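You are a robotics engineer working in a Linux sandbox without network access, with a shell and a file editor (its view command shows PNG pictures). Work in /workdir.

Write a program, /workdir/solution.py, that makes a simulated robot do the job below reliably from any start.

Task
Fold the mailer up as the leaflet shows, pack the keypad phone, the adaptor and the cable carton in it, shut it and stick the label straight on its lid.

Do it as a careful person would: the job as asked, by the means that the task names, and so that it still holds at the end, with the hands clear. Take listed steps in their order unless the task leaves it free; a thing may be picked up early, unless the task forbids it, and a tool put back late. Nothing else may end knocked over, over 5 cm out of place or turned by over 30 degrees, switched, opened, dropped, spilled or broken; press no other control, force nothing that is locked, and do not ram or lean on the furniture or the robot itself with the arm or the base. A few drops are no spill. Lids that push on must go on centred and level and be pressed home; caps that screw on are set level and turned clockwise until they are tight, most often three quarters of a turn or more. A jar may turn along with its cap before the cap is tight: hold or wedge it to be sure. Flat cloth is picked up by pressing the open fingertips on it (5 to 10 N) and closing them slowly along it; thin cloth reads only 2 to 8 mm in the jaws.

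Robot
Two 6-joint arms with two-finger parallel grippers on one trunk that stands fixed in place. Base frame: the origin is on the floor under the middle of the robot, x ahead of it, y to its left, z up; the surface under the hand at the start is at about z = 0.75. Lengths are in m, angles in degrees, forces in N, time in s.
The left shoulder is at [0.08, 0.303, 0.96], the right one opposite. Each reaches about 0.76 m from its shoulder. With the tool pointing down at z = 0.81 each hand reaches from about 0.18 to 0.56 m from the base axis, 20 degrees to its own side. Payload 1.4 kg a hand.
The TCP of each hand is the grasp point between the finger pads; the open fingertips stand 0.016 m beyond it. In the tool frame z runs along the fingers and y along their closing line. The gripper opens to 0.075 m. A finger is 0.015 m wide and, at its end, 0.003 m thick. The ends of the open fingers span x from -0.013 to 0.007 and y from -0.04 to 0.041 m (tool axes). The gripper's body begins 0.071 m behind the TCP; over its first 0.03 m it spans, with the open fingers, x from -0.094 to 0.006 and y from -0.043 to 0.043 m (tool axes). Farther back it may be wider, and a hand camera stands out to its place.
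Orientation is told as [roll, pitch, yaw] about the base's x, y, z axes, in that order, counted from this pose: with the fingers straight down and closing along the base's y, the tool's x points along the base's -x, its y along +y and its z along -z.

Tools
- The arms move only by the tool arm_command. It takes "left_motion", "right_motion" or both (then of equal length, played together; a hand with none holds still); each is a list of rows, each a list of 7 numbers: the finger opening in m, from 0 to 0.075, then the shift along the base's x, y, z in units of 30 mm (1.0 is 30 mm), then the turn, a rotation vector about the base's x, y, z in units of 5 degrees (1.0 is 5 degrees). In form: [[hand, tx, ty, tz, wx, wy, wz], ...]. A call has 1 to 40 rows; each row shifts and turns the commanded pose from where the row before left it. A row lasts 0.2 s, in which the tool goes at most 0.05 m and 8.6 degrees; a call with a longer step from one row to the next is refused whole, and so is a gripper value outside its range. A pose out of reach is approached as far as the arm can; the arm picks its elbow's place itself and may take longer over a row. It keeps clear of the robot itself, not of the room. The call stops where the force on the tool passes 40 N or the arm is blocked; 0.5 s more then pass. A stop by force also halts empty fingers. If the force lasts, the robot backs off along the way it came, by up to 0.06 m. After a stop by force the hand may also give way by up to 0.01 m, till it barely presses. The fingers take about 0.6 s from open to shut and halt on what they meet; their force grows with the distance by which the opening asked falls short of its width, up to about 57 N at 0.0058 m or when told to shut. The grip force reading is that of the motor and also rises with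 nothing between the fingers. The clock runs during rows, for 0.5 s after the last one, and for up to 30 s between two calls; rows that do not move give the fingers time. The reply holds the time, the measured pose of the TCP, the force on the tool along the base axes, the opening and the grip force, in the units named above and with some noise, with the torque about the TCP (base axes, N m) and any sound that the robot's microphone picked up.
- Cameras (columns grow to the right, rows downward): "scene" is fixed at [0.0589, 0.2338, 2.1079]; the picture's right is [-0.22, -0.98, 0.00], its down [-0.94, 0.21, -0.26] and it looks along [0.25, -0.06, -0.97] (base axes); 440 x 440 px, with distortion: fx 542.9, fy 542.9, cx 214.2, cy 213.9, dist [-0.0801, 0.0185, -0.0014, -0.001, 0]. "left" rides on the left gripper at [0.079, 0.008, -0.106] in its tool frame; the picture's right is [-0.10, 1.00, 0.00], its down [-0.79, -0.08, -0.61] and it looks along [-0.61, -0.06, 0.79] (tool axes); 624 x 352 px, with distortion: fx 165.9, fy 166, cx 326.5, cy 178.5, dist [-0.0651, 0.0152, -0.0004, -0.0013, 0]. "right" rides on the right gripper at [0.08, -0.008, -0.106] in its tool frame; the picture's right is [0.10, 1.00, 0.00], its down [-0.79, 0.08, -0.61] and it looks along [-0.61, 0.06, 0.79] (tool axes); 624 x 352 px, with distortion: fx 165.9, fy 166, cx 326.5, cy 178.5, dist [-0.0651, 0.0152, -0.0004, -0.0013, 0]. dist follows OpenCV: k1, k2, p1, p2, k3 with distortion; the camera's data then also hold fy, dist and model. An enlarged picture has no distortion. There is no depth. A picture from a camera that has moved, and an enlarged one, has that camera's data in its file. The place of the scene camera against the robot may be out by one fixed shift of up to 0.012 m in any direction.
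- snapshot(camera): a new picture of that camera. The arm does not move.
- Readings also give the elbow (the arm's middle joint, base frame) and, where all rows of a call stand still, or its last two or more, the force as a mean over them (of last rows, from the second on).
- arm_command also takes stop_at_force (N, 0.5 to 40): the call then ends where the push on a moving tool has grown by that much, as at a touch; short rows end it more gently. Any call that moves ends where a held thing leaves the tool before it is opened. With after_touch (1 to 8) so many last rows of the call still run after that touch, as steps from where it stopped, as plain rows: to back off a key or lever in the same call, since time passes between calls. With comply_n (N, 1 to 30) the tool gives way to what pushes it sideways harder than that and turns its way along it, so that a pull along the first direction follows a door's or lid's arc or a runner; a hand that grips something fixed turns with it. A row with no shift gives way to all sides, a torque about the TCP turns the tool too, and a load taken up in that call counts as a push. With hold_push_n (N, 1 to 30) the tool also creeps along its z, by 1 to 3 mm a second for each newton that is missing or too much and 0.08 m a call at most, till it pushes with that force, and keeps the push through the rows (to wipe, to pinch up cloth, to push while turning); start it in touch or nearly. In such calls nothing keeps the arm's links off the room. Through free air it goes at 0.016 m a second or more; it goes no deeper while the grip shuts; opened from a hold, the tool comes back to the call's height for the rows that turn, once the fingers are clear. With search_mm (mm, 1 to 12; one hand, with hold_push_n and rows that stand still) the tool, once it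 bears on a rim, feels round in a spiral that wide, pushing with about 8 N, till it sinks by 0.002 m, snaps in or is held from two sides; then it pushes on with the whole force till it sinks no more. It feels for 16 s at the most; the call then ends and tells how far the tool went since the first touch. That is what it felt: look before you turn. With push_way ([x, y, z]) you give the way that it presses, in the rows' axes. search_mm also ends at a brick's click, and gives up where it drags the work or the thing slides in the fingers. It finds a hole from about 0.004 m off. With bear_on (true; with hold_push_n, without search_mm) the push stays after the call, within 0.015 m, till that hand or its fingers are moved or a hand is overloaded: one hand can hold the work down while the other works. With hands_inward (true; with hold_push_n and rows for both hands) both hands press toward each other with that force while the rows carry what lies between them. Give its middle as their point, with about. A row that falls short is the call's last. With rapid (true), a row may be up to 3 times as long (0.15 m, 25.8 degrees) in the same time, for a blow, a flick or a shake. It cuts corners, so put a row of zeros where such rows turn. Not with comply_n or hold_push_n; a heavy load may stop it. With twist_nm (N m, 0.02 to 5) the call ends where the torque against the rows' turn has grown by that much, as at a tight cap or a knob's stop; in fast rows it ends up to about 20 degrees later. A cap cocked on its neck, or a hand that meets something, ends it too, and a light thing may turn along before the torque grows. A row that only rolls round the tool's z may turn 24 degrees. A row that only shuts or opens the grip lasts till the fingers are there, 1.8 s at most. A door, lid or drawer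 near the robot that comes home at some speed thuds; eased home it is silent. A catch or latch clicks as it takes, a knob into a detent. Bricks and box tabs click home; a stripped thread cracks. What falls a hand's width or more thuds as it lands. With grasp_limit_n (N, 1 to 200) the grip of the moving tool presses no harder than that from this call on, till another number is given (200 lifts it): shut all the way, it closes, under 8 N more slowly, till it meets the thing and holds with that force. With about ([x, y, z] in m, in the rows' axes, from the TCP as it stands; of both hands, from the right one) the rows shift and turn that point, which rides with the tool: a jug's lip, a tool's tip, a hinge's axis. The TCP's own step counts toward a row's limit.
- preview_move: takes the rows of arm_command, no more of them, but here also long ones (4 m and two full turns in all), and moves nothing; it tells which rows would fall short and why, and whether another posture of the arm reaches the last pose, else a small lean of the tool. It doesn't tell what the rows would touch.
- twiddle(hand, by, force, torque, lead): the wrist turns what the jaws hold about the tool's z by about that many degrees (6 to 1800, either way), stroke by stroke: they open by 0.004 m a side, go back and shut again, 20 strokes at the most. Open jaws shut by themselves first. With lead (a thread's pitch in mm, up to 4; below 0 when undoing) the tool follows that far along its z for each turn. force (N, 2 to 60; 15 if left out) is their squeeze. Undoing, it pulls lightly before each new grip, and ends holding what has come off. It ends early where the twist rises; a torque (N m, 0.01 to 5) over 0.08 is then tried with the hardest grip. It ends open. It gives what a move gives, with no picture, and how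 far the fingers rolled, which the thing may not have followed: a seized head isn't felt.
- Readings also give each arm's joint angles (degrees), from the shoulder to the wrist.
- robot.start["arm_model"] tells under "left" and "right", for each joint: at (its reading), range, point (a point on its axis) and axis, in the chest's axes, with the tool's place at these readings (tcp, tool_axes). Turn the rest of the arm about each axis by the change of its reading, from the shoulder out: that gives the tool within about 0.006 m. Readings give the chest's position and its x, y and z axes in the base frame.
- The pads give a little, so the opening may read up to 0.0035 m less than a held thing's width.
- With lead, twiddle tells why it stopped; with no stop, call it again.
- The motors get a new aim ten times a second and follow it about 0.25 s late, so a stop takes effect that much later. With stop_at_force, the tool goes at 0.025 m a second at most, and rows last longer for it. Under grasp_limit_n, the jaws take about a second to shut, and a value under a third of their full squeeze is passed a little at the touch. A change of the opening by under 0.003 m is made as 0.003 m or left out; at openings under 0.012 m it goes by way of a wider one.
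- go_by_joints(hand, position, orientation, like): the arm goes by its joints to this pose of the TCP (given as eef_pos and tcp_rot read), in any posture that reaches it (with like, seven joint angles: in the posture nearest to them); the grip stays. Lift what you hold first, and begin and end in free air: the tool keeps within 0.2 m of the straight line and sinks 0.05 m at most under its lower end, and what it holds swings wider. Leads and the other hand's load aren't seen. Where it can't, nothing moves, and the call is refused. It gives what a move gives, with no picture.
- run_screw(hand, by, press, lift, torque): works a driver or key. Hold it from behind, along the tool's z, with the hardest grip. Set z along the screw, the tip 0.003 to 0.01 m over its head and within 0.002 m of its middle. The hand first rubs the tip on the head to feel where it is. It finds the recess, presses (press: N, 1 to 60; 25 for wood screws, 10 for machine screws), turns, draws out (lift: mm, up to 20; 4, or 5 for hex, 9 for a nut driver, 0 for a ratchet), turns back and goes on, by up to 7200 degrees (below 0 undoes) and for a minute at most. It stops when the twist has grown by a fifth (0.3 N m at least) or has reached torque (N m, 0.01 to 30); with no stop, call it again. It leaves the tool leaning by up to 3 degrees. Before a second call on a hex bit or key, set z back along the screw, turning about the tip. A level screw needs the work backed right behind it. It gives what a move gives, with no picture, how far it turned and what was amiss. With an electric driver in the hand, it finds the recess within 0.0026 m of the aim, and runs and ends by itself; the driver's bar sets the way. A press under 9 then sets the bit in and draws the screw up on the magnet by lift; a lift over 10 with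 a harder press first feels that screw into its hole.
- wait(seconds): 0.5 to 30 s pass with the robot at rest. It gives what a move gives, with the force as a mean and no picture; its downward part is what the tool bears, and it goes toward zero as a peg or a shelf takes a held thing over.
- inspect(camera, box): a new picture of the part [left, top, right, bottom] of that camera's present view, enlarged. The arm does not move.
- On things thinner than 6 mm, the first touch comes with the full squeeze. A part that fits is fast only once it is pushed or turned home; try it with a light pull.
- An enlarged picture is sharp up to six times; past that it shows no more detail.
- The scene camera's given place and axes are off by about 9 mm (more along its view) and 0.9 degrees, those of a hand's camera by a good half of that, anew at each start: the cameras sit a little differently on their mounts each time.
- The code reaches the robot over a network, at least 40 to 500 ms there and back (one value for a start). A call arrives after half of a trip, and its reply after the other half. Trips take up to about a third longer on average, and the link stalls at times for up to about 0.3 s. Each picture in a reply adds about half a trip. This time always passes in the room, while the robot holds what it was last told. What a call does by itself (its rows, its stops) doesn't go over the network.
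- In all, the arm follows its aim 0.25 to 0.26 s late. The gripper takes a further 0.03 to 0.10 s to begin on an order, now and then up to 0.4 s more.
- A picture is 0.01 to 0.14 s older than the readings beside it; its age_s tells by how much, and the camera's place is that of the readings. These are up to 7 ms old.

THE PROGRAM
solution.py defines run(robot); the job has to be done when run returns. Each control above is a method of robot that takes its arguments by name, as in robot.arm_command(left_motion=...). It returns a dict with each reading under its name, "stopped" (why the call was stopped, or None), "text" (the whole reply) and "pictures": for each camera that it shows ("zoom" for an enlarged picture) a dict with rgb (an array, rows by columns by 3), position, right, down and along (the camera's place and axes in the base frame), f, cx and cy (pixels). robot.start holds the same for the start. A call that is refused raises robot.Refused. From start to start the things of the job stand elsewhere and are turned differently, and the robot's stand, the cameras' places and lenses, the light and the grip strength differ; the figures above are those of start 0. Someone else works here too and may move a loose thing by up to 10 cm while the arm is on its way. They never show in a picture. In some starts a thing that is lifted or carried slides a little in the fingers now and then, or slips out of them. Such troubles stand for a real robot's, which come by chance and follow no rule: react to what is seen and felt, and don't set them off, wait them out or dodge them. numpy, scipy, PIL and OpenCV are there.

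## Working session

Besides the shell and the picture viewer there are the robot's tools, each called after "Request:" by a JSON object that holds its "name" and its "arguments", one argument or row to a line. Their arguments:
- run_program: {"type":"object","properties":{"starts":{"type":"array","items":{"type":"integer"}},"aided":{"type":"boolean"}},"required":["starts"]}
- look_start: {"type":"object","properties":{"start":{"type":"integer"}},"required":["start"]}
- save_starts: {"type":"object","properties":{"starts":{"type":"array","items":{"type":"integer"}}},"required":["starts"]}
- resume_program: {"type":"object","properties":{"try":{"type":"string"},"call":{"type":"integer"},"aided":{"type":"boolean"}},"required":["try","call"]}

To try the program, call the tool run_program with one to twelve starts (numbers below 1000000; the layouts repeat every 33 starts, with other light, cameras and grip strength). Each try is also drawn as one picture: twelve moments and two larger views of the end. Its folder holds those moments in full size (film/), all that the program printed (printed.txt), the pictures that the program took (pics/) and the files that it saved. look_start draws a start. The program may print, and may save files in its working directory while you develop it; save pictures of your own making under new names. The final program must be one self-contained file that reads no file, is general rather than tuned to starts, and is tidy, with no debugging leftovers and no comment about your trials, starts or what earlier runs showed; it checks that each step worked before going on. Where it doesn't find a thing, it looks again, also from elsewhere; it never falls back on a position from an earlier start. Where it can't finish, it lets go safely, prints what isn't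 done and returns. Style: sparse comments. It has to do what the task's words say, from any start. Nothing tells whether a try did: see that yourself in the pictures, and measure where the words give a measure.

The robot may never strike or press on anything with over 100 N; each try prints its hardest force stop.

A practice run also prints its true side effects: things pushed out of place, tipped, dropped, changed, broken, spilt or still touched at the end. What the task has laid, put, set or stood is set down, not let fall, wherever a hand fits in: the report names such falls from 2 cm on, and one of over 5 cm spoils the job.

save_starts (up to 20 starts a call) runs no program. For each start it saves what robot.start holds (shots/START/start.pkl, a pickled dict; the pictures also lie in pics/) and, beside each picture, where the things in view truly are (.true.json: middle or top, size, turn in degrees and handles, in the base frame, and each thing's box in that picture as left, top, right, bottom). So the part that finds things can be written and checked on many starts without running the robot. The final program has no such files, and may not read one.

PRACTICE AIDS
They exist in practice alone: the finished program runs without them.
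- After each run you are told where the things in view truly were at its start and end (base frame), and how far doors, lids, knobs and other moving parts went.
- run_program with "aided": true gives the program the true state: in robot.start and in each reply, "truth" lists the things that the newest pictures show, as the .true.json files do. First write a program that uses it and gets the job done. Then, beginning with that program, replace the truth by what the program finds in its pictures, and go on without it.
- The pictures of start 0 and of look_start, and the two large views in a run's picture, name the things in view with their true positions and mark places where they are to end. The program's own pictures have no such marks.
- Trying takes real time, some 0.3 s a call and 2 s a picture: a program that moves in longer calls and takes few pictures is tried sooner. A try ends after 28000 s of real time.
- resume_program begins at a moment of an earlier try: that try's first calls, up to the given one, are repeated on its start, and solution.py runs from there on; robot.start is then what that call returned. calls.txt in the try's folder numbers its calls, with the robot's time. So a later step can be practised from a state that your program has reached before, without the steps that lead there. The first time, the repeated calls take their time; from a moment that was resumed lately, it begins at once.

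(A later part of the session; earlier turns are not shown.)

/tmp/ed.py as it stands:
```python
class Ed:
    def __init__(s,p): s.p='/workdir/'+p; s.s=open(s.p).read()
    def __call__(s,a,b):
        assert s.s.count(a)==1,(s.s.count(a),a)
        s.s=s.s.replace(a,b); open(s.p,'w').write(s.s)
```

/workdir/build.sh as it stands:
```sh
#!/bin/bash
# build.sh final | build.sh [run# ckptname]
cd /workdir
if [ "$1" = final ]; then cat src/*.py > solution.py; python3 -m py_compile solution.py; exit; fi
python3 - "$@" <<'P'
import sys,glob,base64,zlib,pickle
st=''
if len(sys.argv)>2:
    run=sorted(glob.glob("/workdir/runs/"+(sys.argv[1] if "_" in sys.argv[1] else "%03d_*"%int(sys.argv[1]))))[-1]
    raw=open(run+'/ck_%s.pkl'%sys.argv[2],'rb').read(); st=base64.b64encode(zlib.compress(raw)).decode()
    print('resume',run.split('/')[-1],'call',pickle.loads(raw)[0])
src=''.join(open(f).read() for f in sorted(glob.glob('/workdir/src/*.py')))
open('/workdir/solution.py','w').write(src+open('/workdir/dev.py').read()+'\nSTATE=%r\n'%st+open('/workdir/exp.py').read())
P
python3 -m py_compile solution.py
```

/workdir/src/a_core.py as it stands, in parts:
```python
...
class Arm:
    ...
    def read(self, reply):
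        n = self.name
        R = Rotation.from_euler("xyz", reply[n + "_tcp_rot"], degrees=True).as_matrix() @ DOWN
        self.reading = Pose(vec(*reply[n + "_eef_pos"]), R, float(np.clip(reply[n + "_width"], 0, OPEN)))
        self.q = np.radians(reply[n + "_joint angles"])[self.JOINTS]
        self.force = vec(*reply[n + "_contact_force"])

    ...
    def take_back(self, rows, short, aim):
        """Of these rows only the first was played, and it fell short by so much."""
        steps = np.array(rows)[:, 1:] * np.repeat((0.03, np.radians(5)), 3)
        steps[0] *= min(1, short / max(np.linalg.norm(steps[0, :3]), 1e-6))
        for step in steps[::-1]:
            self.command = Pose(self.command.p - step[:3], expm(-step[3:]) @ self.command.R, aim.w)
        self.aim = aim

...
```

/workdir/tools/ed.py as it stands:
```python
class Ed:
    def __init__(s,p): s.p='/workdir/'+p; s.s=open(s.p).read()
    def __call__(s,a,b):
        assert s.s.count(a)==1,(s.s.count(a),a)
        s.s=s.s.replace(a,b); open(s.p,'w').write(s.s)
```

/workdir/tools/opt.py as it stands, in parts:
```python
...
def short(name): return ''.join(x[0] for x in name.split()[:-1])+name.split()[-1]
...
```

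```bash
cd /workdir; cat > /tmp/e2.py <<'EOF'
exec(open('/workdir/tools/ed.py').read())
r=Ed('src/a_core.py')
r('''        ways = {h: way[1:] + way[-1:] * rest for h, way in ways.items()}
        rows = {h: self.arm[h].rows(way) for h, way in ways.items()}
''','''        rows = {h: self.arm[h].rows(way[1:] + way[-1:] * rest) for h, way in ways.items()}
''')
r('''                row, culprit = (i + int(told[1]) - 1, told[2]) if told else (i, None)
                remaining = {h: way[min(row, len(way) - 1):] for h, way in ways.items()}
''','''                row, culprit = (i + int(told[1]), told[2]) if told else (i + 1, None)
                remaining = {h: way[min(row, len(way) - 1):] for h, way in ways.items()}
''')
r('''                done = i + int(short[2])
                for h, way in ways.items():
                    self.arm[h].take_back(rows[h][done - 1:], float(short[3] or 0) * (h == short[1]), way[min(done, len(way)) - 1])
''','''                row = i + int(short[2])
                for h, way in ways.items():
                    missed = h == short[1]
                    self.arm[h].take_back(rows[h][row - 1:], missed * float(short[3] or 0), way[min(row, len(way) - 1) - missed])
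''')
EOF
python3 /tmp/e2.py; sed -n '/def move/,/def follow/p' src/a_core.py; ./build.sh && python3 tools/smoke.py 2>&1 | tail -2
```

```text
    def move(self, step=0.02, turn=6.0, rest=0, options=None, resumes=2, **paths):
        """Goes through the poses given for each hand; says whether it got to the end."""
        paths = {h: list(p) if isinstance(p, (list, tuple)) else [p] for h, p in paths.items()}
        ways = {h: [self.arm[h].aim] for h in paths}
        for k in range(max(map(len, paths.values()))):
            legs = {h: (ways[h][-1], p[min(k, len(p) - 1)]) for h, p in paths.items()}
            n = int(np.ceil(max(max(np.linalg.norm(b.p - a.p) / step, abs(b.w - a.w) / max(step, 0.006),
                                    np.degrees(np.linalg.norm(logm(b.R @ a.R.T))) / turn,
                                    np.linalg.norm(b.load - a.load) / 6, 1)
                                for a, b in legs.values()) - 1e-6))
            for h, (a, b) in legs.items():
                ways[h] += [a.towards(b, (i + 1) / n) for i in range(n)]
        rows = {h: self.arm[h].rows(way[1:] + way[-1:] * rest) for h, way in ways.items()}
        length = max(map(len, rows.values()))
        rows = {h: r + [[r[-1][0], 0, 0, 0, 0, 0, 0]] * (length - len(r)) for h, r in rows.items()}
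        for i in range(0, length, 40):
            stopped = self.call(**{h + "_motion": r[i:i + 40] for h, r in rows.items()}, **options or {})
            if stopped:
                told = re.search(r"row (\d+) \((left|right) hand", stopped)
                row, culprit = (i + int(told[1]), told[2]) if told else (i + 1, None)
                remaining = {h: way[min(row, len(way) - 1):] for h, way in ways.items()}
                self.recover(remaining, culprit, resumes)
                harmless = "left the tool" in stopped or told and culprit not in ways
                return bool(harmless and resumes) and self.move(step, turn, 0, options, resumes - 1, **remaining)
            short = re.search(r"(left|right) hand out of reach.*?row (\d+).*?(?:short by ([\d.]+) m|$)", self.reply["text"], re.M)
            if short:
                row = i + int(short[2])
                for h, way in ways.items():
                    missed = h == short[1]
                    self.arm[h].take_back(rows[h][row - 1:], missed * float(short[3] or 0), way[min(row, len(way) - 1) - missed])
                return False
        return True

    def recover(self, remaining, culprit, again):
        """A stop takes the push off both hands: one that was holding the work takes it up again."""
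        holds = {h: (arm.aim.eased(0.8 if h == culprit else 1), arm.bias) for h, arm in self.arm.items() if h not in remaining}
        for h, arm in self.arm.items():
            arm.restart(remaining[h][0].w if h in remaining else arm.aim.w)
        for h, (aim, bias) in holds.items() if again else ():
            self.arm[h].bias = bias
            self.move(0.01, resumes=0, **{h: [aim.eased(), aim]})

    def follow(self, hand, poses, step=0.01, most=4.0, within=0.002, gate=1.0):
all steps
calls 507 rows 2557 pics 73 sim t 954 real 35
```

Request:
{"name": "run_program", "arguments": {
  "starts": [2,3,4,5,6,7,8,10,13,17,22,26],
  "aided": true
}}

```text
start 2: the program ran to its end; ended at 683 s after 445 calls; force stops 1, the hardest at 40 N; side effects: none; picture: runs/094_start2/film.png
truly, at the start (base frame, m): mailer middle [0.483, -0.068, 0.751], turned 148.0 degrees; keypad phone middle [0.381, 0.135, 0.758], turned 111.0 degrees; mailer inside top [0.481, -0.072, 0.753], turned 148.0 degrees; adaptor middle [0.494, 0.232, 0.761], turned 131.0 degrees; cable carton middle [0.721, 0.096, 0.759], turned -59.0 degrees; label middle [0.469, -0.414, 0.825], turned -79.0 degrees; mailer right lid wing middle [0.301, -0.154, 0.751], turned to 0.0 degrees (shut 90.0, open 0.0); mailer right back ear middle [0.34, -0.077, 0.751], turned to 0.0 degrees (shut 90.0, open 0.0); mailer lid middle [0.392, -0.212, 0.751], turned to -0.0 degrees (shut 90.0, open 0.0); mailer back wall middle [0.437, -0.141, 0.751], turned to -0.0 degrees (shut 90.0, open 0.0); mailer right outer wall middle [0.375, 0.0, 0.751], turned to -0.0 degrees (shut 90.0, open 0.0); mailer right wall top middle [0.345, 0.018, 0.751], turned to 0.0 degrees (shut 90.0, open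 0.0); mailer right inner wall middle [0.316, 0.037, 0.751], turned to 0.0 degrees (shut 90.0, open 0.0); mailer tuck flap middle [0.35, -0.279, 0.751], turned to -0.0 degrees (shut 90.0, open 0.0); blue lead middle [0.403, 0.463, 0.752]; mailer right front ear middle [0.429, 0.065, 0.751], turned to -0.0 degrees (shut 90.0, open 0.0)
truly, at the end (base frame, m): mailer middle [0.404, 0.059, 0.751], turned -86.0 degrees; keypad phone middle [0.413, 0.054, 0.761], turned 5.0 degrees; mailer inside top [0.408, 0.06, 0.753], turned -86.0 degrees; adaptor middle [0.402, 0.031, 0.781], turned 93.0 degrees; cable carton middle [0.721, 0.096, 0.759], turned -59.0 degrees; label middle [0.469, -0.414, 0.825], turned -79.0 degrees; blue lead middle [0.403, 0.463, 0.752]; green lead middle [0.403, 0.351, 0.752]; label feeder middle [0.519, -0.405, 0.787], turned -79.0 degrees; yellow plug middle [0.514, 0.549, 0.755], turned -90.0 degrees; blue plug middle [0.51, 0.487, 0.754], turned -90.0 degrees; blue plug middle [0.511, 0.439, 0.755], turned -90.0 degrees; green plug middle [0.512, 0.375, 0.756], turned -90.0 degrees; green plug middle [0.512, 0.327, 0.756], turned -90.0 degrees
truly, parts that move: mailer right lid wing turns from 90 (shut) to 0 (open) degrees: 0 at the start, 0 to 0.4 on the way, 0.3 at the end; mailer right back ear turns from 90 (shut) to 0 (open) degrees: 0 at the start, -13.4 to 165.4 on the way, 89.5 at the end; mailer lid turns from 90 (shut) to 0 (open) degrees: -0 at the start, -1.4 to 9.8 on the way, -1.4 at the end; mailer back wall turns from 90 (shut) to 0 (open) degrees: -0 at the start, -0.1 to 143.9 on the way, 89.1 at the end; mailer right outer wall turns from 90 (shut) to 0 (open) degrees: -0 at the start, -0.1 to 90.4 on the way,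 89.6 at the end; mailer right wall top turns from 90 (shut) to 0 (open) degrees: 0 at the start, -0.8 to 98.3 on the way, 81.9 at the end; mailer right inner wall turns from 90 (shut) to 0 (open) degrees: 0 at the start, 0 to 106.9 on the way, 97.4 at the end; mailer tuck flap turns from 90 (shut) to 0 (open) degrees: -0 at the start, -0.3 to 0.2 on the way, -0.3 at the end
exception in pack_all

start 3: the program ran to its end; ended at 1115 s after 608 calls; force stops 1, the hardest at 40 N; side effects: none; picture: runs/094_start3/film.png
truly, at the start (base frame, m): mailer middle [0.424, -0.012, 0.751], turned -90.0 degrees; keypad phone middle [0.419, 0.319, 0.758], turned 101.0 degrees; mailer inside top [0.428, -0.012, 0.753], turned -90.0 degrees; adaptor middle [0.715, 0.196, 0.761], turned -148.0 degrees; cable carton middle [0.555, 0.261, 0.759], turned -12.0 degrees; label middle [0.509, -0.29, 0.825], turned -117.0 degrees; blue lead middle [0.403, 0.513, 0.752]; green lead middle [0.403, 0.401, 0.752]; mailer right inner wall middle [0.426, -0.209, 0.751], turned to 0.0 degrees (shut 90.0, open 0.0); label feeder middle [0.554, -0.314, 0.787], turned -117.0 degrees; blue plug middle [0.511, 0.489, 0.755], turned -90.0 degrees; blue plug middle [0.51, 0.537, 0.754], turned -90.0 degrees; green plug middle [0.512, 0.425, 0.756], turned -90.0 degrees; yellow plug middle [0.514, 0.599, 0.755], turned -90.0 degrees; green plug middle [0.512, 0.377, 0.756], turned -90.0 degrees; mailer right wall top middle [0.425, -0.174, 0.751], turned to 0.0 degrees (shut 90.0, open 0.0)
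truly, at the end (base frame, m): mailer middle [0.393, 0.066, 0.751], turned -82.0 degrees; cable carton middle [0.394, 0.096, 0.779], turned -83.0 degrees; label middle [0.39, 0.063, 0.814], turned -79.0 degrees; blue lead middle [0.403, 0.513, 0.752]; green lead middle [0.403, 0.401, 0.752]; blue plug middle [0.51, 0.537, 0.754], turned -90.0 degrees; yellow plug middle [0.514, 0.599, 0.755], turned -90.0 degrees; blue plug middle [0.511, 0.489, 0.755], turned -90.0 degrees; green plug middle [0.512, 0.425, 0.756], turned -90.0 degrees; label feeder middle [0.554, -0.314, 0.787], turned -117.0 degrees; green plug middle [0.512, 0.377, 0.756], turned -90.0 degrees
truly, parts that move: mailer right inner wall turns from 90 (shut) to 0 (open) degrees: 0 at the start, 0 to 110.8 on the way, 95.1 at the end; mailer right wall top turns from 90 (shut) to 0 (open) degrees: 0 at the start, -1 to 98.6 on the way, 84.2 at the end; mailer left outer wall turns from 90 (shut) to 0 (open) degrees: -0 at the start, -0 to 90.5 on the way, 89.6 at the end; mailer front wall turns from 90 (shut) to 0 (open) degrees: 0 at the start, 0 to 98.9 on the way, 89.3 at the end; mailer left front ear turns from 90 (shut) to 0 (open) degrees: -0 at the start, -0 to 172 on the way, 89.5 at the end; mailer left wall top turns from 90 (shut) to 0 (open) degrees: 0 at the start, -0.1 to 95.5 on the way, 82 at the end; mailer left back ear turns from 90 (shut) to 0 (open) degrees: 0 at the start, -13.3 to 165 on the way, 89.5 at the end; mailer back wall turns from 90 (shut) to 0 (open) degrees: -0 at the start, -0 to 143.7 on the way, 91.1 at the end
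all steps

start 4: the program ran to its end; ended at 1019 s after 507 calls; force stops 0; side effects: none; picture: runs/094_start4/film.png
truly, at the start (base frame, m): mailer middle [0.406, -0.109, 0.751], turned 16.0 degrees; keypad phone middle [0.24, 0.252, 0.758], turned 155.0 degrees; mailer inside top [0.405, -0.105, 0.753], turned 16.0 degrees; adaptor middle [0.479, 0.223, 0.761], turned 14.0 degrees; cable carton middle [0.356, 0.3, 0.759], turned -62.0 degrees; label middle [0.437, -0.281, 0.825], turned -102.0 degrees; mailer left outer wall middle [0.284, -0.145, 0.751], turned to -0.0 degrees (shut 90.0, open 0.0); mailer left back ear middle [0.271, -0.061, 0.751], turned to 0.0 degrees (shut 90.0, open 0.0); mailer left wall top middle [0.25, -0.154, 0.751], turned to 0.0 degrees (shut 90.0, open 0.0); mailer back wall middle [0.382, -0.027, 0.751], turned to -0.0 degrees (shut 90.0, open 0.0); blue lead middle [0.303, 0.513, 0.752]; mailer left inner wall middle [0.217, -0.164, 0.751], turned to 0.0 degrees (shut 90.0, open 0.0); green lead middle [0.303, 0.401, 0.752]; mailer left front ear middle [0.318, -0.222, 0.751], turned to -0.0 degrees (shut 90.0, open 0.0); mailer left lid wing middle [0.256, 0.024, 0.751], turned to 0.0 degrees (shut 90.0, open 0.0); mailer front wall middle [0.43, -0.191, 0.751], turned to 0.0 degrees (shut 90.0, open 0.0)
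truly, at the end (base frame, m): mailer middle [0.443, 0.059, 0.751], turned -84.0 degrees; keypad phone middle [0.277, 0.303, 0.758], turned 134.0 degrees; mailer inside top [0.447, 0.059, 0.753], turned -84.0 degrees; adaptor middle [0.451, 0.331, 0.761], turned 88.0 degrees; cable carton middle [0.368, 0.322, 0.759], turned -91.0 degrees; label middle [0.437, -0.281, 0.825], turned -102.0 degrees; blue lead middle [0.303, 0.513, 0.752]; green lead middle [0.303, 0.401, 0.752]; blue plug middle [0.41, 0.537, 0.754], turned -90.0 degrees; yellow plug middle [0.414, 0.599, 0.755], turned -90.0 degrees; blue plug middle [0.411, 0.489, 0.755], turned -90.0 degrees; green plug middle [0.412, 0.425, 0.756], turned -90.0 degrees; green plug middle [0.412, 0.377, 0.756], turned -90.0 degrees; label feeder middle [0.487, -0.292, 0.787], turned -102.0 degrees; mailer left inner wall middle [0.422, 0.254, 0.752], turned to -0.0 degrees (shut 90.0, open 0.0); mailer left wall top middle [0.426, 0.22, 0.752], turned to 0.0 degrees (shut 90.0, open 0.0)
truly, parts that move: mailer left outer wall turns from 90 (shut) to 0 (open) degrees: -0 at the start, -0.1 to 3.7 on the way, 0 at the end; mailer left back ear turns from 90 (shut) to 0 (open) degrees: 0 at the start, -16.2 to 161.7 on the way, 84.3 at the end; mailer left wall top turns from 90 (shut) to 0 (open) degrees: 0 at the start, 0 to 0 on the way, 0 at the end; mailer back wall turns from 90 (shut) to 0 (open) degrees: -0 at the start, -0 to 144.8 on the way, 73 at the end; mailer left inner wall turns from 90 (shut) to 0 (open) degrees: 0 at the start, 0 to 0 on the way, -0 at the end; mailer left front ear turns from 90 (shut) to 0 (open) degrees: -0 at the start, -0 to 172 on the way, 96.4 at the end; mailer left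 lid wing turns from 90 (shut) to 0 (open) degrees: 0 at the start, 0 to 115.2 on the way, 46.7 at the end; mailer front wall turns from 90 (shut) to 0 (open) degrees: 0 at the start, -0.7 to 103.6 on the way, 48 at the end
exception in fold_right_ears

start 5: the program ran to its end; ended at 1116 s after 654 calls; force stops 0; side effects: none; picture: runs/094_start5/film.png
truly, at the start (base frame, m): mailer middle [0.326, 0.066, 0.751], turned -107.0 degrees; keypad phone middle [0.229, 0.319, 0.758], turned -3.0 degrees; mailer inside top [0.33, 0.065, 0.753], turned -107.0 degrees; adaptor middle [0.342, 0.374, 0.761], turned 0.0 degrees; cable carton middle [0.524, 0.248, 0.759], turned -1.0 degrees; label middle [0.403, -0.262, 0.825], turned -94.0 degrees; mailer right outer wall middle [0.288, -0.055, 0.751], turned to -0.0 degrees (shut 90.0, open 0.0); mailer right wall top middle [0.278, -0.089, 0.751], turned to 0.0 degrees (shut 90.0, open 0.0); mailer right front ear middle [0.211, -0.02, 0.751], turned to -0.0 degrees (shut 90.0, open 0.0); mailer left front ear middle [0.28, 0.202, 0.751], turned to -0.0 degrees (shut 90.0, open 0.0); mailer right inner wall middle [0.268, -0.121, 0.751], turned to 0.0 degrees (shut 90.0, open 0.0); mailer left wall top middle [0.374, 0.221, 0.751], turned to 0.0 degrees (shut 90.0, open 0.0); mailer left inner wall middle [0.384, 0.254, 0.751], turned to 0.0 degrees (shut 90.0, open 0.0); mailer left outer wall middle [0.364, 0.188, 0.751], turned to -0.0 degrees (shut 90.0, open 0.0); mailer right back ear middle [0.372, -0.07, 0.751], turned to 0.0 degrees (shut 90.0, open 0.0); mailer front wall middle [0.245, 0.092, 0.751], turned to 0.0 degrees (shut 90.0, open 0.0)
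truly, at the end (base frame, m): mailer middle [0.399, 0.092, 0.751], turned -82.0 degrees; cable carton middle [0.399, 0.121, 0.779], turned -80.0 degrees; label middle [0.398, 0.087, 0.814], turned -80.0 degrees; blue lead middle [0.303, 0.563, 0.752]; green lead middle [0.303, 0.451, 0.752]; blue plug middle [0.411, 0.539, 0.755], turned -90.0 degrees; blue plug middle [0.41, 0.587, 0.754], turned -90.0 degrees; green plug middle [0.412, 0.475, 0.756], turned -90.0 degrees; yellow plug middle [0.414, 0.649, 0.755], turned -90.0 degrees; green plug middle [0.412, 0.427, 0.756], turned -90.0 degrees; label feeder middle [0.454, -0.266, 0.787], turned -94.0 degrees; mailer left wall top middle [0.385, 0.184, 0.815], turned to 81.8 degrees (shut 90.0, open 0.0); mailer left front ear middle [0.355, 0.179, 0.782], turned to 89.5 degrees (shut 90.0, open 0.0); mailer left outer wall middle [0.385, 0.187, 0.783], turned to 89.6 degrees (shut 90.0, open 0.0); mailer left inner wall middle [0.386, 0.18, 0.785], turned to 97.5 degrees (shut 90.0, open 0.0)
truly, parts that move: mailer right outer wall turns from 90 (shut) to 0 (open) degrees: -0 at the start, -0 to 90.4 on the way, 89.6 at the end; mailer right wall top turns from 90 (shut) to 0 (open) degrees: 0 at the start, -0.9 to 98.4 on the way, 83.8 at the end; mailer right front ear turns from 90 (shut) to 0 (open) degrees: -0 at the start, -0 to 164.4 on the way, 89.5 at the end; mailer left front ear turns from 90 (shut) to 0 (open) degrees: -0 at the start, -0 to 172 on the way, 89.5 at the end; mailer right inner wall turns from 90 (shut) to 0 (open) degrees: 0 at the start, 0 to 111.4 on the way, 95.5 at the end; mailer left wall top turns from 90 (shut) to 0 (open) degrees: 0 at the start, -0.1 to 93.4 on the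 way, 81.8 at the end; mailer left inner wall turns from 90 (shut) to 0 (open) degrees: 0 at the start, 0 to 107.8 on the way, 97.5 at the end; mailer left outer wall turns from 90 (shut) to 0 (open) degrees: -0 at the start, -0 to 90.5 on the way, 89.6 at the end
all steps

start 6: the program ran to its end; ended at 511 s after 249 calls; force stops 0; side effects: none; picture: runs/094_start6/film.png
truly, at the start (base frame, m): mailer middle [0.38, 0.025, 0.751], turned -74.0 degrees; keypad phone middle [0.426, 0.333, 0.758], turned 113.0 degrees; mailer inside top [0.384, 0.026, 0.753], turned -74.0 degrees; adaptor middle [0.656, 0.244, 0.761], turned -109.0 degrees; cable carton middle [0.539, 0.268, 0.759], turned -123.0 degrees; label middle [0.52, -0.287, 0.825], turned -97.0 degrees; mailer left inner wall middle [0.325, 0.213, 0.751], turned to 0.0 degrees (shut 90.0, open 0.0); mailer right front ear middle [0.333, -0.111, 0.751], turned to -0.0 degrees (shut 90.0, open 0.0); mailer left wall top middle [0.335, 0.18, 0.751], turned to 0.0 degrees (shut 90.0, open 0.0); mailer left outer wall middle [0.344, 0.147, 0.751], turned to -0.0 degrees (shut 90.0, open 0.0); mailer front wall middle [0.299, 0.001, 0.751], turned to -0.0 degrees (shut 90.0, open 0.0); mailer right outer wall middle [0.416, -0.098, 0.751], turned to -0.0 degrees (shut 90.0, open 0.0); mailer left back ear middle [0.428, 0.16, 0.751], turned to 0.0 degrees (shut 90.0, open 0.0); mailer right wall top middle [0.426, -0.131, 0.751], turned to 0.0 degrees (shut 90.0, open 0.0); mailer left front ear middle [0.267, 0.112, 0.751], turned to -0.0 degrees (shut 90.0, open 0.0); mailer right inner wall middle [0.436, -0.164, 0.751], turned to 0.0 degrees (shut 90.0, open 0.0)
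truly, at the end (base frame, m): mailer middle [0.372, 0.017, 0.752], turned -87.0 degrees; keypad phone middle [0.426, 0.333, 0.758], turned 113.0 degrees; mailer inside top [0.376, 0.017, 0.753], turned -87.0 degrees; adaptor middle [0.656, 0.244, 0.761], turned -109.0 degrees; cable carton middle [0.539, 0.268, 0.759], turned -123.0 degrees; label middle [0.52, -0.287, 0.825], turned -97.0 degrees; blue lead middle [0.403, 0.563, 0.752]; green lead middle [0.403, 0.451, 0.752]; blue plug middle [0.511, 0.539, 0.755], turned -90.0 degrees; blue plug middle [0.51, 0.587, 0.754], turned -90.0 degrees; green plug middle [0.512, 0.475, 0.756], turned -90.0 degrees; yellow plug middle [0.514, 0.649, 0.755], turned -90.0 degrees; green plug middle [0.512, 0.427, 0.756], turned -90.0 degrees; mailer right inner wall middle [0.382, -0.179, 0.751], turned to 0.9 degrees (shut 90.0, open 0.0); label feeder middle [0.571, -0.293, 0.787], turned -97.0 degrees; mailer right wall top middle [0.381, -0.145, 0.752], turned to -1.0 degrees (shut 90.0, open 0.0)
truly, parts that move: mailer left inner wall turns from 90 (shut) to 0 (open) degrees: 0 at the start, 0 to 0.3 on the way, 0.3 at the end; mailer right front ear turns from 90 (shut) to 0 (open) degrees: -0 at the start, -0 to 0.1 on the way, 0.1 at the end; mailer left wall top turns from 90 (shut) to 0 (open) degrees: 0 at the start, -0.1 to 0.2 on the way, 0.2 at the end; mailer left outer wall turns from 90 (shut) to 0 (open) degrees: -0 at the start, -0.1 to 3.2 on the way, 0.6 at the end; mailer front wall turns from 90 (shut) to 0 (open) degrees: -0 at the start, -0.1 to 100.5 on the way, 50.2 at the end; mailer right outer wall turns from 90 (shut) to 0 (open) degrees: -0 at the start, -0.1 to 2.6 on the way, 0.1 at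 the end; mailer left back ear turns from 90 (shut) to 0 (open) degrees: 0 at the start, -13.2 to 1.9 on the way, -4.5 at the end; mailer right wall top turns from 90 (shut) to 0 (open) degrees: 0 at the start, -1 to 0.2 on the way, -1 at the end
exception in fold_left_ears

start 7: the program ran to its end; ended at 865 s after 562 calls; force stops 0; side effects: none; picture: runs/094_start7/film.png
truly, at the start (base frame, m): mailer middle [0.422, 0.122, 0.751], turned -86.0 degrees; keypad phone middle [0.379, 0.41, 0.758], turned -145.0 degrees; mailer inside top [0.426, 0.122, 0.753], turned -86.0 degrees; adaptor middle [0.545, 0.344, 0.761], turned 160.0 degrees; cable carton middle [0.557, 0.441, 0.759], turned 120.0 degrees; label middle [0.393, -0.222, 0.825], turned -85.0 degrees; mailer right front ear middle [0.347, 0.0, 0.751], turned to -0.0 degrees (shut 90.0, open 0.0); mailer front wall middle [0.337, 0.115, 0.751], turned to 0.0 degrees (shut 90.0, open 0.0); mailer right outer wall middle [0.432, -0.005, 0.751], turned to -0.0 degrees (shut 90.0, open 0.0); mailer right wall top middle [0.435, -0.04, 0.751], turned to 0.0 degrees (shut 90.0, open 0.0); mailer right inner wall middle [0.438, -0.074, 0.751], turned to 0.0 degrees (shut 90.0, open 0.0); mailer left front ear middle [0.329, 0.231, 0.751], turned to -0.0 degrees (shut 90.0, open 0.0); mailer right back ear middle [0.515, 0.013, 0.751], turned to 0.0 degrees (shut 90.0, open 0.0); mailer left inner wall middle [0.407, 0.318, 0.751], turned to 0.0 degrees (shut 90.0, open 0.0); mailer left wall top middle [0.409, 0.284, 0.751], turned to 0.0 degrees (shut 90.0, open 0.0); mailer left outer wall middle [0.412, 0.249, 0.751], turned to -0.0 degrees (shut 90.0, open 0.0)
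truly, at the end (base frame, m): cable carton middle [0.388, 0.157, 0.779], turned 98.0 degrees; label middle [0.387, 0.122, 0.814], turned -82.0 degrees; green lead middle [0.403, 0.551, 0.752]; blue lead middle [0.403, 0.663, 0.752]; green plug middle [0.512, 0.575, 0.756], turned -90.0 degrees; green plug middle [0.512, 0.527, 0.756], turned -90.0 degrees; blue plug middle [0.511, 0.639, 0.755], turned -90.0 degrees; blue plug middle [0.51, 0.687, 0.754], turned -90.0 degrees; label feeder middle [0.445, -0.218, 0.787], turned -85.0 degrees; mailer left wall top middle [0.375, 0.219, 0.815], turned to 82.5 degrees (shut 90.0, open 0.0); yellow plug middle [0.514, 0.749, 0.755], turned -90.0 degrees; mailer left front ear middle [0.344, 0.215, 0.782], turned to 89.5 degrees (shut 90.0, open 0.0); mailer left outer wall middle [0.374, 0.223, 0.783], turned to 89.6 degrees (shut 90.0, open 0.0); mailer left inner wall middle [0.375, 0.216, 0.784], turned to 96.8 degrees (shut 90.0, open 0.0); mailer left lid wing middle [0.377, 0.211, 0.789], turned to 90.0 degrees (shut 90.0, open 0.0)
truly, parts that move: mailer right front ear turns from 90 (shut) to 0 (open) degrees: -0 at the start, -0 to 168.5 on the way, 89.5 at the end; mailer front wall turns from 90 (shut) to 0 (open) degrees: 0 at the start, 0 to 100.6 on the way, 89.3 at the end; mailer right outer wall turns from 90 (shut) to 0 (open) degrees: -0 at the start, -0.1 to 90.4 on the way, 89.6 at the end; mailer right wall top turns from 90 (shut) to 0 (open) degrees: 0 at the start, -1 to 98.7 on the way, 84.2 at the end; mailer right inner wall turns from 90 (shut) to 0 (open) degrees: 0 at the start, 0 to 98.3 on the way, 95.1 at the end; mailer left front ear turns from 90 (shut) to 0 (open) degrees: -0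 at the start, -0 to 172 on the way, 89.5 at the end; mailer right back ear turns from 90 (shut) to 0 (open) degrees: 0 at the start, -13.4 to 163.5 on the way, 89.5 at the end; mailer left inner wall turns from 90 (shut) to 0 (open) degrees: 0 at the start, 0 to 101.1 on the way, 96.8 at the end
all steps

start 8: the program ran to its end; ended at 1263 s after 702 calls; force stops 0; side effects: none; picture: runs/094_start8/film.png
truly, at the start (base frame, m): mailer middle [0.446, 0.042, 0.751], turned -111.0 degrees; keypad phone middle [0.412, 0.26, 0.758], turned -65.0 degrees; mailer inside top [0.449, 0.041, 0.753], turned -111.0 degrees; adaptor middle [0.633, 0.246, 0.761], turned 156.0 degrees; cable carton middle [0.726, 0.126, 0.759], turned -166.0 degrees; label middle [0.545, -0.3, 0.825], turned -116.0 degrees; mailer right front ear middle [0.326, -0.036, 0.751], turned to -0.0 degrees (shut 90.0, open 0.0); mailer left front ear middle [0.408, 0.181, 0.751], turned to -0.0 degrees (shut 90.0, open 0.0); mailer right wall top middle [0.388, -0.109, 0.751], turned to 0.0 degrees (shut 90.0, open 0.0); mailer front wall middle [0.366, 0.073, 0.751], turned to 0.0 degrees (shut 90.0, open 0.0); mailer right inner wall middle [0.376, -0.141, 0.751], turned to 0.0 degrees (shut 90.0, open 0.0); mailer right outer wall middle [0.4, -0.077, 0.751], turned to -0.0 degrees (shut 90.0, open 0.0); mailer left outer wall middle [0.491, 0.162, 0.751], turned to -0.0 degrees (shut 90.0, open 0.0); mailer left wall top middle [0.503, 0.194, 0.751], turned to 0.0 degrees (shut 90.0, open 0.0); mailer left inner wall middle [0.515, 0.226, 0.751], turned to 0.0 degrees (shut 90.0, open 0.0); mailer right back ear middle [0.483, -0.096, 0.751], turned to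 0.0 degrees (shut 90.0, open 0.0)
truly, at the end (base frame, m): mailer middle [0.39, 0.053, 0.751], turned -82.0 degrees; cable carton middle [0.394, 0.078, 0.779], turned -85.0 degrees; label middle [0.39, 0.05, 0.814], turned -81.0 degrees; blue lead middle [0.453, 0.513, 0.752]; green lead middle [0.453, 0.401, 0.752]; blue plug middle [0.56, 0.537, 0.754], turned -90.0 degrees; yellow plug middle [0.564, 0.599, 0.755], turned -90.0 degrees; blue plug middle [0.561, 0.489, 0.755], turned -90.0 degrees; green plug middle [0.562, 0.425, 0.756], turned -90.0 degrees; label feeder middle [0.591, -0.322, 0.787], turned -116.0 degrees; green plug middle [0.562, 0.377, 0.756], turned -90.0 degrees
truly, parts that move: mailer right front ear turns from 90 (shut) to 0 (open) degrees: -0 at the start, -0 to 172 on the way, 89.5 at the end; mailer left front ear turns from 90 (shut) to 0 (open) degrees: -0 at the start, -0 to 172 on the way, 89.5 at the end; mailer right wall top turns from 90 (shut) to 0 (open) degrees: 0 at the start, -0.9 to 98.2 on the way, 83.5 at the end; mailer front wall turns from 90 (shut) to 0 (open) degrees: 0 at the start, 0 to 98.7 on the way, 89.4 at the end; mailer right inner wall turns from 90 (shut) to 0 (open) degrees: 0 at the start, 0 to 111.1 on the way, 95.8 at the end; mailer right outer wall turns from 90 (shut) to 0 (open) degrees: -0 at the start, -0 to 90.4 on the way, 89.6 at the end; mailer left outer wall turns from 90 (shut) to 0 (open) degrees: -0 at the start, -0 to 90.4 on the way, 89.6 at the end; mailer left wall top turns from 90 (shut) to 0 (open) degrees: 0 at the start, -0.2 to 95.7 on the way, 82.2 at the end
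all steps

start 10: the program ran to its end; ended at 1285 s after 810 calls; force stops 1, the hardest at 40 N; side effects: none; picture: runs/094_start10/film.png
truly, at the start (base frame, m): mailer middle [0.433, -0.086, 0.751], turned -119.0 degrees; keypad phone middle [0.331, 0.172, 0.758], turned -11.0 degrees; mailer inside top [0.437, -0.088, 0.753], turned -119.0 degrees; adaptor middle [0.514, 0.205, 0.761], turned 3.0 degrees; cable carton middle [0.417, 0.198, 0.759], turned -5.0 degrees; label middle [0.393, -0.408, 0.825], turned -98.0 degrees; label feeder middle [0.444, -0.415, 0.787], turned -98.0 degrees; mailer left front ear middle [0.416, 0.056, 0.751], turned to -0.0 degrees (shut 90.0, open 0.0); mailer right inner wall middle [0.337, -0.258, 0.751], turned to 0.0 degrees (shut 90.0, open 0.0); mailer right wall top middle [0.354, -0.228, 0.751], turned to 0.0 degrees (shut 90.0, open 0.0); mailer front wall middle [0.359, -0.045, 0.751], turned to 0.0 degrees (shut 90.0, open 0.0); mailer left outer wall middle [0.495, 0.025, 0.751], turned to -0.0 degrees (shut 90.0, open 0.0); green lead middle [0.403, 0.351, 0.752]; mailer left wall top middle [0.512, 0.055, 0.751], turned to 0.0 degrees (shut 90.0, open 0.0); mailer left inner wall middle [0.529, 0.085, 0.751], turned to 0.0 degrees (shut 90.0, open 0.0); mailer right outer wall middle [0.371, -0.198, 0.751], turned to -0.0 degrees (shut 90.0, open 0.0)
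truly, at the end (base frame, m): mailer middle [0.391, 0.061, 0.751], turned -86.0 degrees; adaptor middle [0.403, 0.033, 0.781], turned 94.0 degrees; cable carton middle [0.396, 0.094, 0.779], turned -82.0 degrees; label middle [0.39, 0.058, 0.814], turned -84.0 degrees; label feeder middle [0.444, -0.415, 0.787], turned -98.0 degrees; blue lead middle [0.403, 0.463, 0.752]; green lead middle [0.403, 0.351, 0.752]; yellow plug middle [0.514, 0.549, 0.755], turned -90.0 degrees; blue plug middle [0.51, 0.487, 0.754], turned -90.0 degrees; blue plug middle [0.511, 0.439, 0.755], turned -90.0 degrees; green plug middle [0.512, 0.375, 0.756], turned -90.0 degrees; green plug middle [0.512, 0.327, 0.756], turned -90.0 degrees
truly, parts that move: mailer left front ear turns from 90 (shut) to 0 (open) degrees: -0 at the start, -0 to 172 on the way, 89.5 at the end; mailer right inner wall turns from 90 (shut) to 0 (open) degrees: 0 at the start, 0 to 110.1 on the way, 96.4 at the end; mailer right wall top turns from 90 (shut) to 0 (open) degrees: 0 at the start, -0.9 to 98.2 on the way, 82.9 at the end; mailer front wall turns from 90 (shut) to 0 (open) degrees: 0 at the start, 0 to 98.9 on the way, 89.4 at the end; mailer left outer wall turns from 90 (shut) to 0 (open) degrees: -0 at the start, -0.1 to 90.4 on the way, 89.6 at the end; mailer left wall top turns from 90 (shut) to 0 (open) degrees: 0 at the start, -0.1 to 92.5 on the way, 81.4 at the end; mailer left inner wall turns from 90 (shut) to 0 (open) degrees: 0 at the start, 0 to 109.1 on the way, 97.8 at the end; mailer right outer wall turns from 90 (shut) to 0 (open) degrees: -0 at the start, -0 to 90.4 on the way, 89.6 at the end
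all steps

start 13: the program ran to its end; ended at 608 s after 352 calls; force stops 1, the hardest at 40 N; side effects: none; picture: runs/094_start13/film.png
truly, at the start (base frame, m): mailer middle [0.361, 0.028, 0.751], turned -86.0 degrees; keypad phone middle [0.355, 0.357, 0.758], turned 131.0 degrees; mailer inside top [0.365, 0.028, 0.753], turned -86.0 degrees; adaptor middle [0.561, 0.262, 0.761], turned 79.0 degrees; cable carton middle [0.627, 0.171, 0.759], turned -80.0 degrees; label middle [0.492, -0.286, 0.825], turned -69.0 degrees; mailer left wall top middle [0.35, 0.19, 0.751], turned to 0.0 degrees (shut 90.0, open 0.0); mailer left inner wall middle [0.348, 0.224, 0.751], turned to 0.0 degrees (shut 90.0, open 0.0); mailer left outer wall middle [0.352, 0.155, 0.751], turned to -0.0 degrees (shut 90.0, open 0.0); mailer left front ear middle [0.269, 0.139, 0.751], turned to -0.0 degrees (shut 90.0, open 0.0); mailer left back ear middle [0.437, 0.149, 0.751], turned to 0.0 degrees (shut 90.0, open 0.0); mailer front wall middle [0.276, 0.023, 0.751], turned to 0.0 degrees (shut 90.0, open 0.0); mailer left lid wing middle [0.523, 0.146, 0.751], turned to 0.0 degrees (shut 90.0, open 0.0); mailer back wall middle [0.446, 0.034, 0.751], turned to -0.0 degrees (shut 90.0, open 0.0); green lead middle [0.353, 0.451, 0.752]; green plug middle [0.462, 0.427, 0.756], turned -90.0 degrees
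truly, at the end (base frame, m): mailer middle [0.395, 0.159, 0.751], turned -91.0 degrees; keypad phone middle [0.355, 0.357, 0.758], turned 131.0 degrees; mailer inside top [0.399, 0.159, 0.753], turned -91.0 degrees; adaptor middle [0.561, 0.262, 0.761], turned 79.0 degrees; cable carton middle [0.627, 0.171, 0.759], turned -80.0 degrees; label middle [0.492, -0.286, 0.825], turned -69.0 degrees; blue lead middle [0.353, 0.563, 0.752]; green lead middle [0.353, 0.451, 0.752]; blue plug middle [0.461, 0.539, 0.755], turned -90.0 degrees; blue plug middle [0.46, 0.587, 0.754], turned -90.0 degrees; green plug middle [0.462, 0.475, 0.756], turned -90.0 degrees; yellow plug middle [0.464, 0.649, 0.755], turned -90.0 degrees; green plug middle [0.462, 0.427, 0.756], turned -90.0 degrees; mailer left wall top middle [0.396, 0.252, 0.815], turned to 82.5 degrees (shut 90.0, open 0.0); mailer left lid wing middle [0.454, 0.266, 0.867], turned to 2.4 degrees (shut 90.0, open 0.0); mailer left front ear middle [0.364, 0.252, 0.783], turned to 89.5 degrees (shut 90.0, open 0.0)
truly, parts that move: mailer left wall top turns from 90 (shut) to 0 (open) degrees: 0 at the start, 0 to 99.3 on the way, 82.5 at the end; mailer left inner wall turns from 90 (shut) to 0 (open) degrees: 0 at the start, 0 to 106.5 on the way, 96.8 at the end; mailer left outer wall turns from 90 (shut) to 0 (open) degrees: -0 at the start, -0 to 90.4 on the way, 89.6 at the end; mailer left front ear turns from 90 (shut) to 0 (open) degrees: -0 at the start, -0 to 172 on the way, 89.5 at the end; mailer left back ear turns from 90 (shut) to 0 (open) degrees: 0 at the start, -14.1 to 169 on the way, 89.5 at the end; mailer front wall turns from 90 (shut) to 0 (open) degrees: 0 at the start, 0 to 99.6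 on the way, 86.2 at the end; mailer left lid wing turns from 90 (shut) to 0 (open) degrees: 0 at the start, 0 to 14.4 on the way, 2.4 at the end; mailer back wall turns from 90 (shut) to 0 (open) degrees: -0 at the start, -0 to 143.9 on the way, 87.2 at the end
exception in fold_right_side

start 17: the program ran to its end; ended at 492 s after 309 calls; force stops 0; side effects: none; picture: runs/094_start17/film.png
truly, at the start (base frame, m): mailer middle [0.538, 0.035, 0.751], turned 90.0 degrees; keypad phone middle [0.413, 0.391, 0.758], turned 21.0 degrees; mailer inside top [0.534, 0.035, 0.753], turned 90.0 degrees; adaptor middle [0.431, 0.252, 0.761], turned 166.0 degrees; cable carton middle [0.592, 0.378, 0.759], turned -127.0 degrees; label middle [0.621, -0.251, 0.825], turned -93.0 degrees; mailer tuck flap middle [0.289, 0.037, 0.751], turned to -0.0 degrees (shut 90.0, open 0.0); mailer left lid wing middle [0.368, -0.071, 0.751], turned to 0.0 degrees (shut 90.0, open 0.0); mailer lid middle [0.369, 0.037, 0.751], turned to -0.0 degrees (shut 90.0, open 0.0); blue lead middle [0.453, 0.613, 0.752]; green lead middle [0.453, 0.501, 0.752]; mailer left back ear middle [0.453, -0.08, 0.751], turned to 0.0 degrees (shut 90.0, open 0.0); mailer back wall middle [0.453, 0.036, 0.751], turned to -0.0 degrees (shut 90.0, open 0.0); mailer right lid wing middle [0.37, 0.144, 0.751], turned to 0.0 degrees (shut 90.0, open 0.0); mailer right back ear middle [0.455, 0.152, 0.751], turned to 0.0 degrees (shut 90.0, open 0.0); mailer left outer wall middle [0.537, -0.092, 0.751], turned to -0.0 degrees (shut 90.0, open 0.0)
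truly, at the end (base frame, m): mailer middle [0.401, 0.055, 0.752], turned -85.0 degrees; keypad phone middle [0.413, 0.391, 0.758], turned 21.0 degrees; mailer inside top [0.405, 0.055, 0.753], turned -85.0 degrees; adaptor middle [0.51, 0.39, 0.761], turned -150.0 degrees; cable carton middle [0.592, 0.378, 0.759], turned -127.0 degrees; label middle [0.621, -0.251, 0.825], turned -93.0 degrees; green lead middle [0.453, 0.501, 0.752]; blue lead middle [0.453, 0.613, 0.752]; green plug middle [0.562, 0.525, 0.756], turned -90.0 degrees; blue plug middle [0.561, 0.589, 0.755], turned -90.0 degrees; green plug middle [0.562, 0.477, 0.756], turned -90.0 degrees; mailer left inner wall middle [0.383, 0.25, 0.752], turned to 0.1 degrees (shut 90.0, open 0.0); blue plug middle [0.56, 0.637, 0.754], turned -90.0 degrees; yellow plug middle [0.564, 0.699, 0.755], turned -90.0 degrees; mailer left wall top middle [0.386, 0.216, 0.752], turned to -0.1 degrees (shut 90.0, open 0.0); mailer left front ear middle [0.307, 0.163, 0.752], turned to 1.3 degrees (shut 90.0, open 0.0)
truly, parts that move: mailer tuck flap turns from 90 (shut) to 0 (open) degrees: -0 at the start, -0 to 0.2 on the way, 0.1 at the end; mailer left lid wing turns from 90 (shut) to 0 (open) degrees: 0 at the start, 0 to 0.5 on the way, 0.5 at the end; mailer lid turns from 90 (shut) to 0 (open) degrees: -0 at the start, -0 to 0.1 on the way, 0.1 at the end; mailer left back ear turns from 90 (shut) to 0 (open) degrees: 0 at the start, 0 to 0.5 on the way, 0.5 at the end; mailer back wall turns from 90 (shut) to 0 (open) degrees: -0 at the start, -0 to 0.7 on the way, 0.2 at the end; mailer right lid wing turns from 90 (shut) to 0 (open) degrees: 0 at the start, -0.1 to 0.3 on the way, 0.3 at the end;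 mailer right back ear turns from 90 (shut) to 0 (open) degrees: 0 at the start, 0 to 0.3 on the way, 0.3 at the end; mailer left outer wall turns from 90 (shut) to 0 (open) degrees: -0 at the start, -0 to 0.5 on the way, 0.4 at the end
exception in fold_ends

start 22: the program ran to its end; ended at 1019 s after 571 calls; force stops 0; side effects: none; picture: runs/094_start22/film.png
truly, at the start (base frame, m): mailer middle [0.383, -0.005, 0.751], turned -96.0 degrees; keypad phone middle [0.407, 0.303, 0.758], turned 165.0 degrees; mailer inside top [0.387, -0.005, 0.753], turned -96.0 degrees; adaptor middle [0.557, 0.204, 0.761], turned -84.0 degrees; cable carton middle [0.68, 0.129, 0.759], turned 166.0 degrees; label middle [0.544, -0.313, 0.825], turned -106.0 degrees; mailer right front ear middle [0.287, -0.111, 0.751], turned to -0.0 degrees (shut 90.0, open 0.0); mailer right outer wall middle [0.369, -0.132, 0.751], turned to -0.0 degrees (shut 90.0, open 0.0); mailer right wall top middle [0.365, -0.166, 0.751], turned to 0.0 degrees (shut 90.0, open 0.0); mailer front wall middle [0.299, 0.005, 0.751], turned to -0.0 degrees (shut 90.0, open 0.0); mailer right inner wall middle [0.361, -0.2, 0.751], turned to 0.0 degrees (shut 90.0, open 0.0); mailer right back ear middle [0.454, -0.13, 0.751], turned to 0.0 degrees (shut 90.0, open 0.0); mailer back wall middle [0.468, -0.014, 0.751], turned to -0.0 degrees (shut 90.0, open 0.0); mailer left front ear middle [0.313, 0.12, 0.751], turned to -0.0 degrees (shut 90.0, open 0.0); mailer left wall top middle [0.401, 0.157, 0.751], turned to 0.0 degrees (shut 90.0, open 0.0); mailer left inner wall middle [0.405, 0.191, 0.751], turned to 0.0 degrees (shut 90.0, open 0.0)
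truly, at the end (base frame, m): mailer middle [0.392, 0.063, 0.751], turned -81.0 degrees; cable carton middle [0.398, 0.093, 0.779], turned 97.0 degrees; label middle [0.392, 0.061, 0.814], turned -81.0 degrees; blue lead middle [0.403, 0.513, 0.752]; green lead middle [0.403, 0.401, 0.752]; blue plug middle [0.51, 0.537, 0.754], turned -90.0 degrees; blue plug middle [0.511, 0.489, 0.755], turned -90.0 degrees; green plug middle [0.512, 0.425, 0.756], turned -90.0 degrees; green plug middle [0.512, 0.377, 0.756], turned -90.0 degrees; label feeder middle [0.593, -0.327, 0.787], turned -106.0 degrees; mailer left wall top middle [0.377, 0.154, 0.815], turned to 81.7 degrees (shut 90.0, open 0.0)
truly, parts that move: mailer right front ear turns from 90 (shut) to 0 (open) degrees: -0 at the start, -0 to 172 on the way, 89.5 at the end; mailer right outer wall turns from 90 (shut) to 0 (open) degrees: -0 at the start, -0.1 to 90.4 on the way, 89.6 at the end; mailer right wall top turns from 90 (shut) to 0 (open) degrees: 0 at the start, -1 to 99.2 on the way, 83.1 at the end; mailer front wall turns from 90 (shut) to 0 (open) degrees: -0 at the start, -0 to 99.4 on the way, 89.3 at the end; mailer right inner wall turns from 90 (shut) to 0 (open) degrees: 0 at the start, 0 to 109.3 on the way, 96.2 at the end; mailer right back ear turns from 90 (shut) to 0 (open) degrees: 0 at the start, -13.4 to 159.8 on the way, 89.5 at the end; mailer back wall turns from 90 (shut) to 0 (open) degrees: -0 at the start, -0 to 143.9 on the way, 91.1 at the end; mailer left front ear turns from 90 (shut) to 0 (open) degrees: -0 at the start, -0 to 172 on the way, 89.5 at the end
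all steps

start 26: the program ran to its end; ended at 917 s after 617 calls; force stops 0; side effects: none; picture: runs/094_start26/film.png
truly, at the start (base frame, m): mailer middle [0.287, -0.006, 0.751], turned -87.0 degrees; keypad phone middle [0.449, 0.282, 0.758], turned -29.0 degrees; mailer inside top [0.291, -0.006, 0.753], turned -87.0 degrees; adaptor middle [0.546, 0.2, 0.761], turned 151.0 degrees; cable carton middle [0.654, 0.294, 0.759], turned 137.0 degrees; label middle [0.428, -0.308, 0.825], turned -72.0 degrees; mailer right outer wall middle [0.293, -0.133, 0.751], turned to -0.0 degrees (shut 90.0, open 0.0); mailer right wall top middle [0.295, -0.168, 0.751], turned to 0.0 degrees (shut 90.0, open 0.0); mailer right back ear middle [0.377, -0.118, 0.751], turned to 0.0 degrees (shut 90.0, open 0.0); mailer right inner wall middle [0.297, -0.203, 0.751], turned to 0.0 degrees (shut 90.0, open 0.0); mailer right front ear middle [0.209, -0.127, 0.751], turned to -0.0 degrees (shut 90.0, open 0.0); mailer back wall middle [0.372, -0.002, 0.751], turned to -0.0 degrees (shut 90.0, open 0.0); mailer right lid wing middle [0.462, -0.105, 0.751], turned to 0.0 degrees (shut 90.0, open 0.0); mailer front wall middle [0.202, -0.01, 0.751], turned to -0.0 degrees (shut 90.0, open 0.0); green lead middle [0.303, 0.451, 0.752]; blue lead middle [0.303, 0.563, 0.752]
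truly, at the end (base frame, m): cable carton middle [0.398, 0.099, 0.779], turned 92.0 degrees; label middle [0.393, 0.059, 0.814], turned -83.0 degrees; blue lead middle [0.303, 0.563, 0.752]; green lead middle [0.303, 0.451, 0.752]; blue plug middle [0.411, 0.539, 0.755], turned -90.0 degrees; blue plug middle [0.41, 0.587, 0.754], turned -90.0 degrees; green plug middle [0.412, 0.475, 0.756], turned -90.0 degrees; yellow plug middle [0.414, 0.649, 0.755], turned -90.0 degrees; green plug middle [0.412, 0.427, 0.756], turned -90.0 degrees; label feeder middle [0.476, -0.291, 0.787], turned -72.0 degrees
truly, parts that move: mailer right outer wall turns from 90 (shut) to 0 (open) degrees: -0 at the start, -0 to 90.4 on the way, 89.6 at the end; mailer right wall top turns from 90 (shut) to 0 (open) degrees: 0 at the start, -1 to 99 on the way, 83.1 at the end; mailer right back ear turns from 90 (shut) to 0 (open) degrees: 0 at the start, -12.5 to 162.2 on the way, 89.5 at the end; mailer right inner wall turns from 90 (shut) to 0 (open) degrees: 0 at the start, 0 to 110.2 on the way, 96.2 at the end; mailer right front ear turns from 90 (shut) to 0 (open) degrees: -0 at the start, -0 to 172 on the way, 89.5 at the end; mailer back wall turns from 90 (shut) to 0 (open) degrees: -0 at the start, -0 to 143.3 on the way, 91 at the end; mailer right lid wing turns from 90 (shut) to 0 (open) degrees: 0 at the start, 0 to 172 on the way, 89.1 at the end; mailer front wall turns from 90 (shut) to 0 (open) degrees: -0 at the start, -0 to 100.3 on the way, 89.3 at the end
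all steps
```

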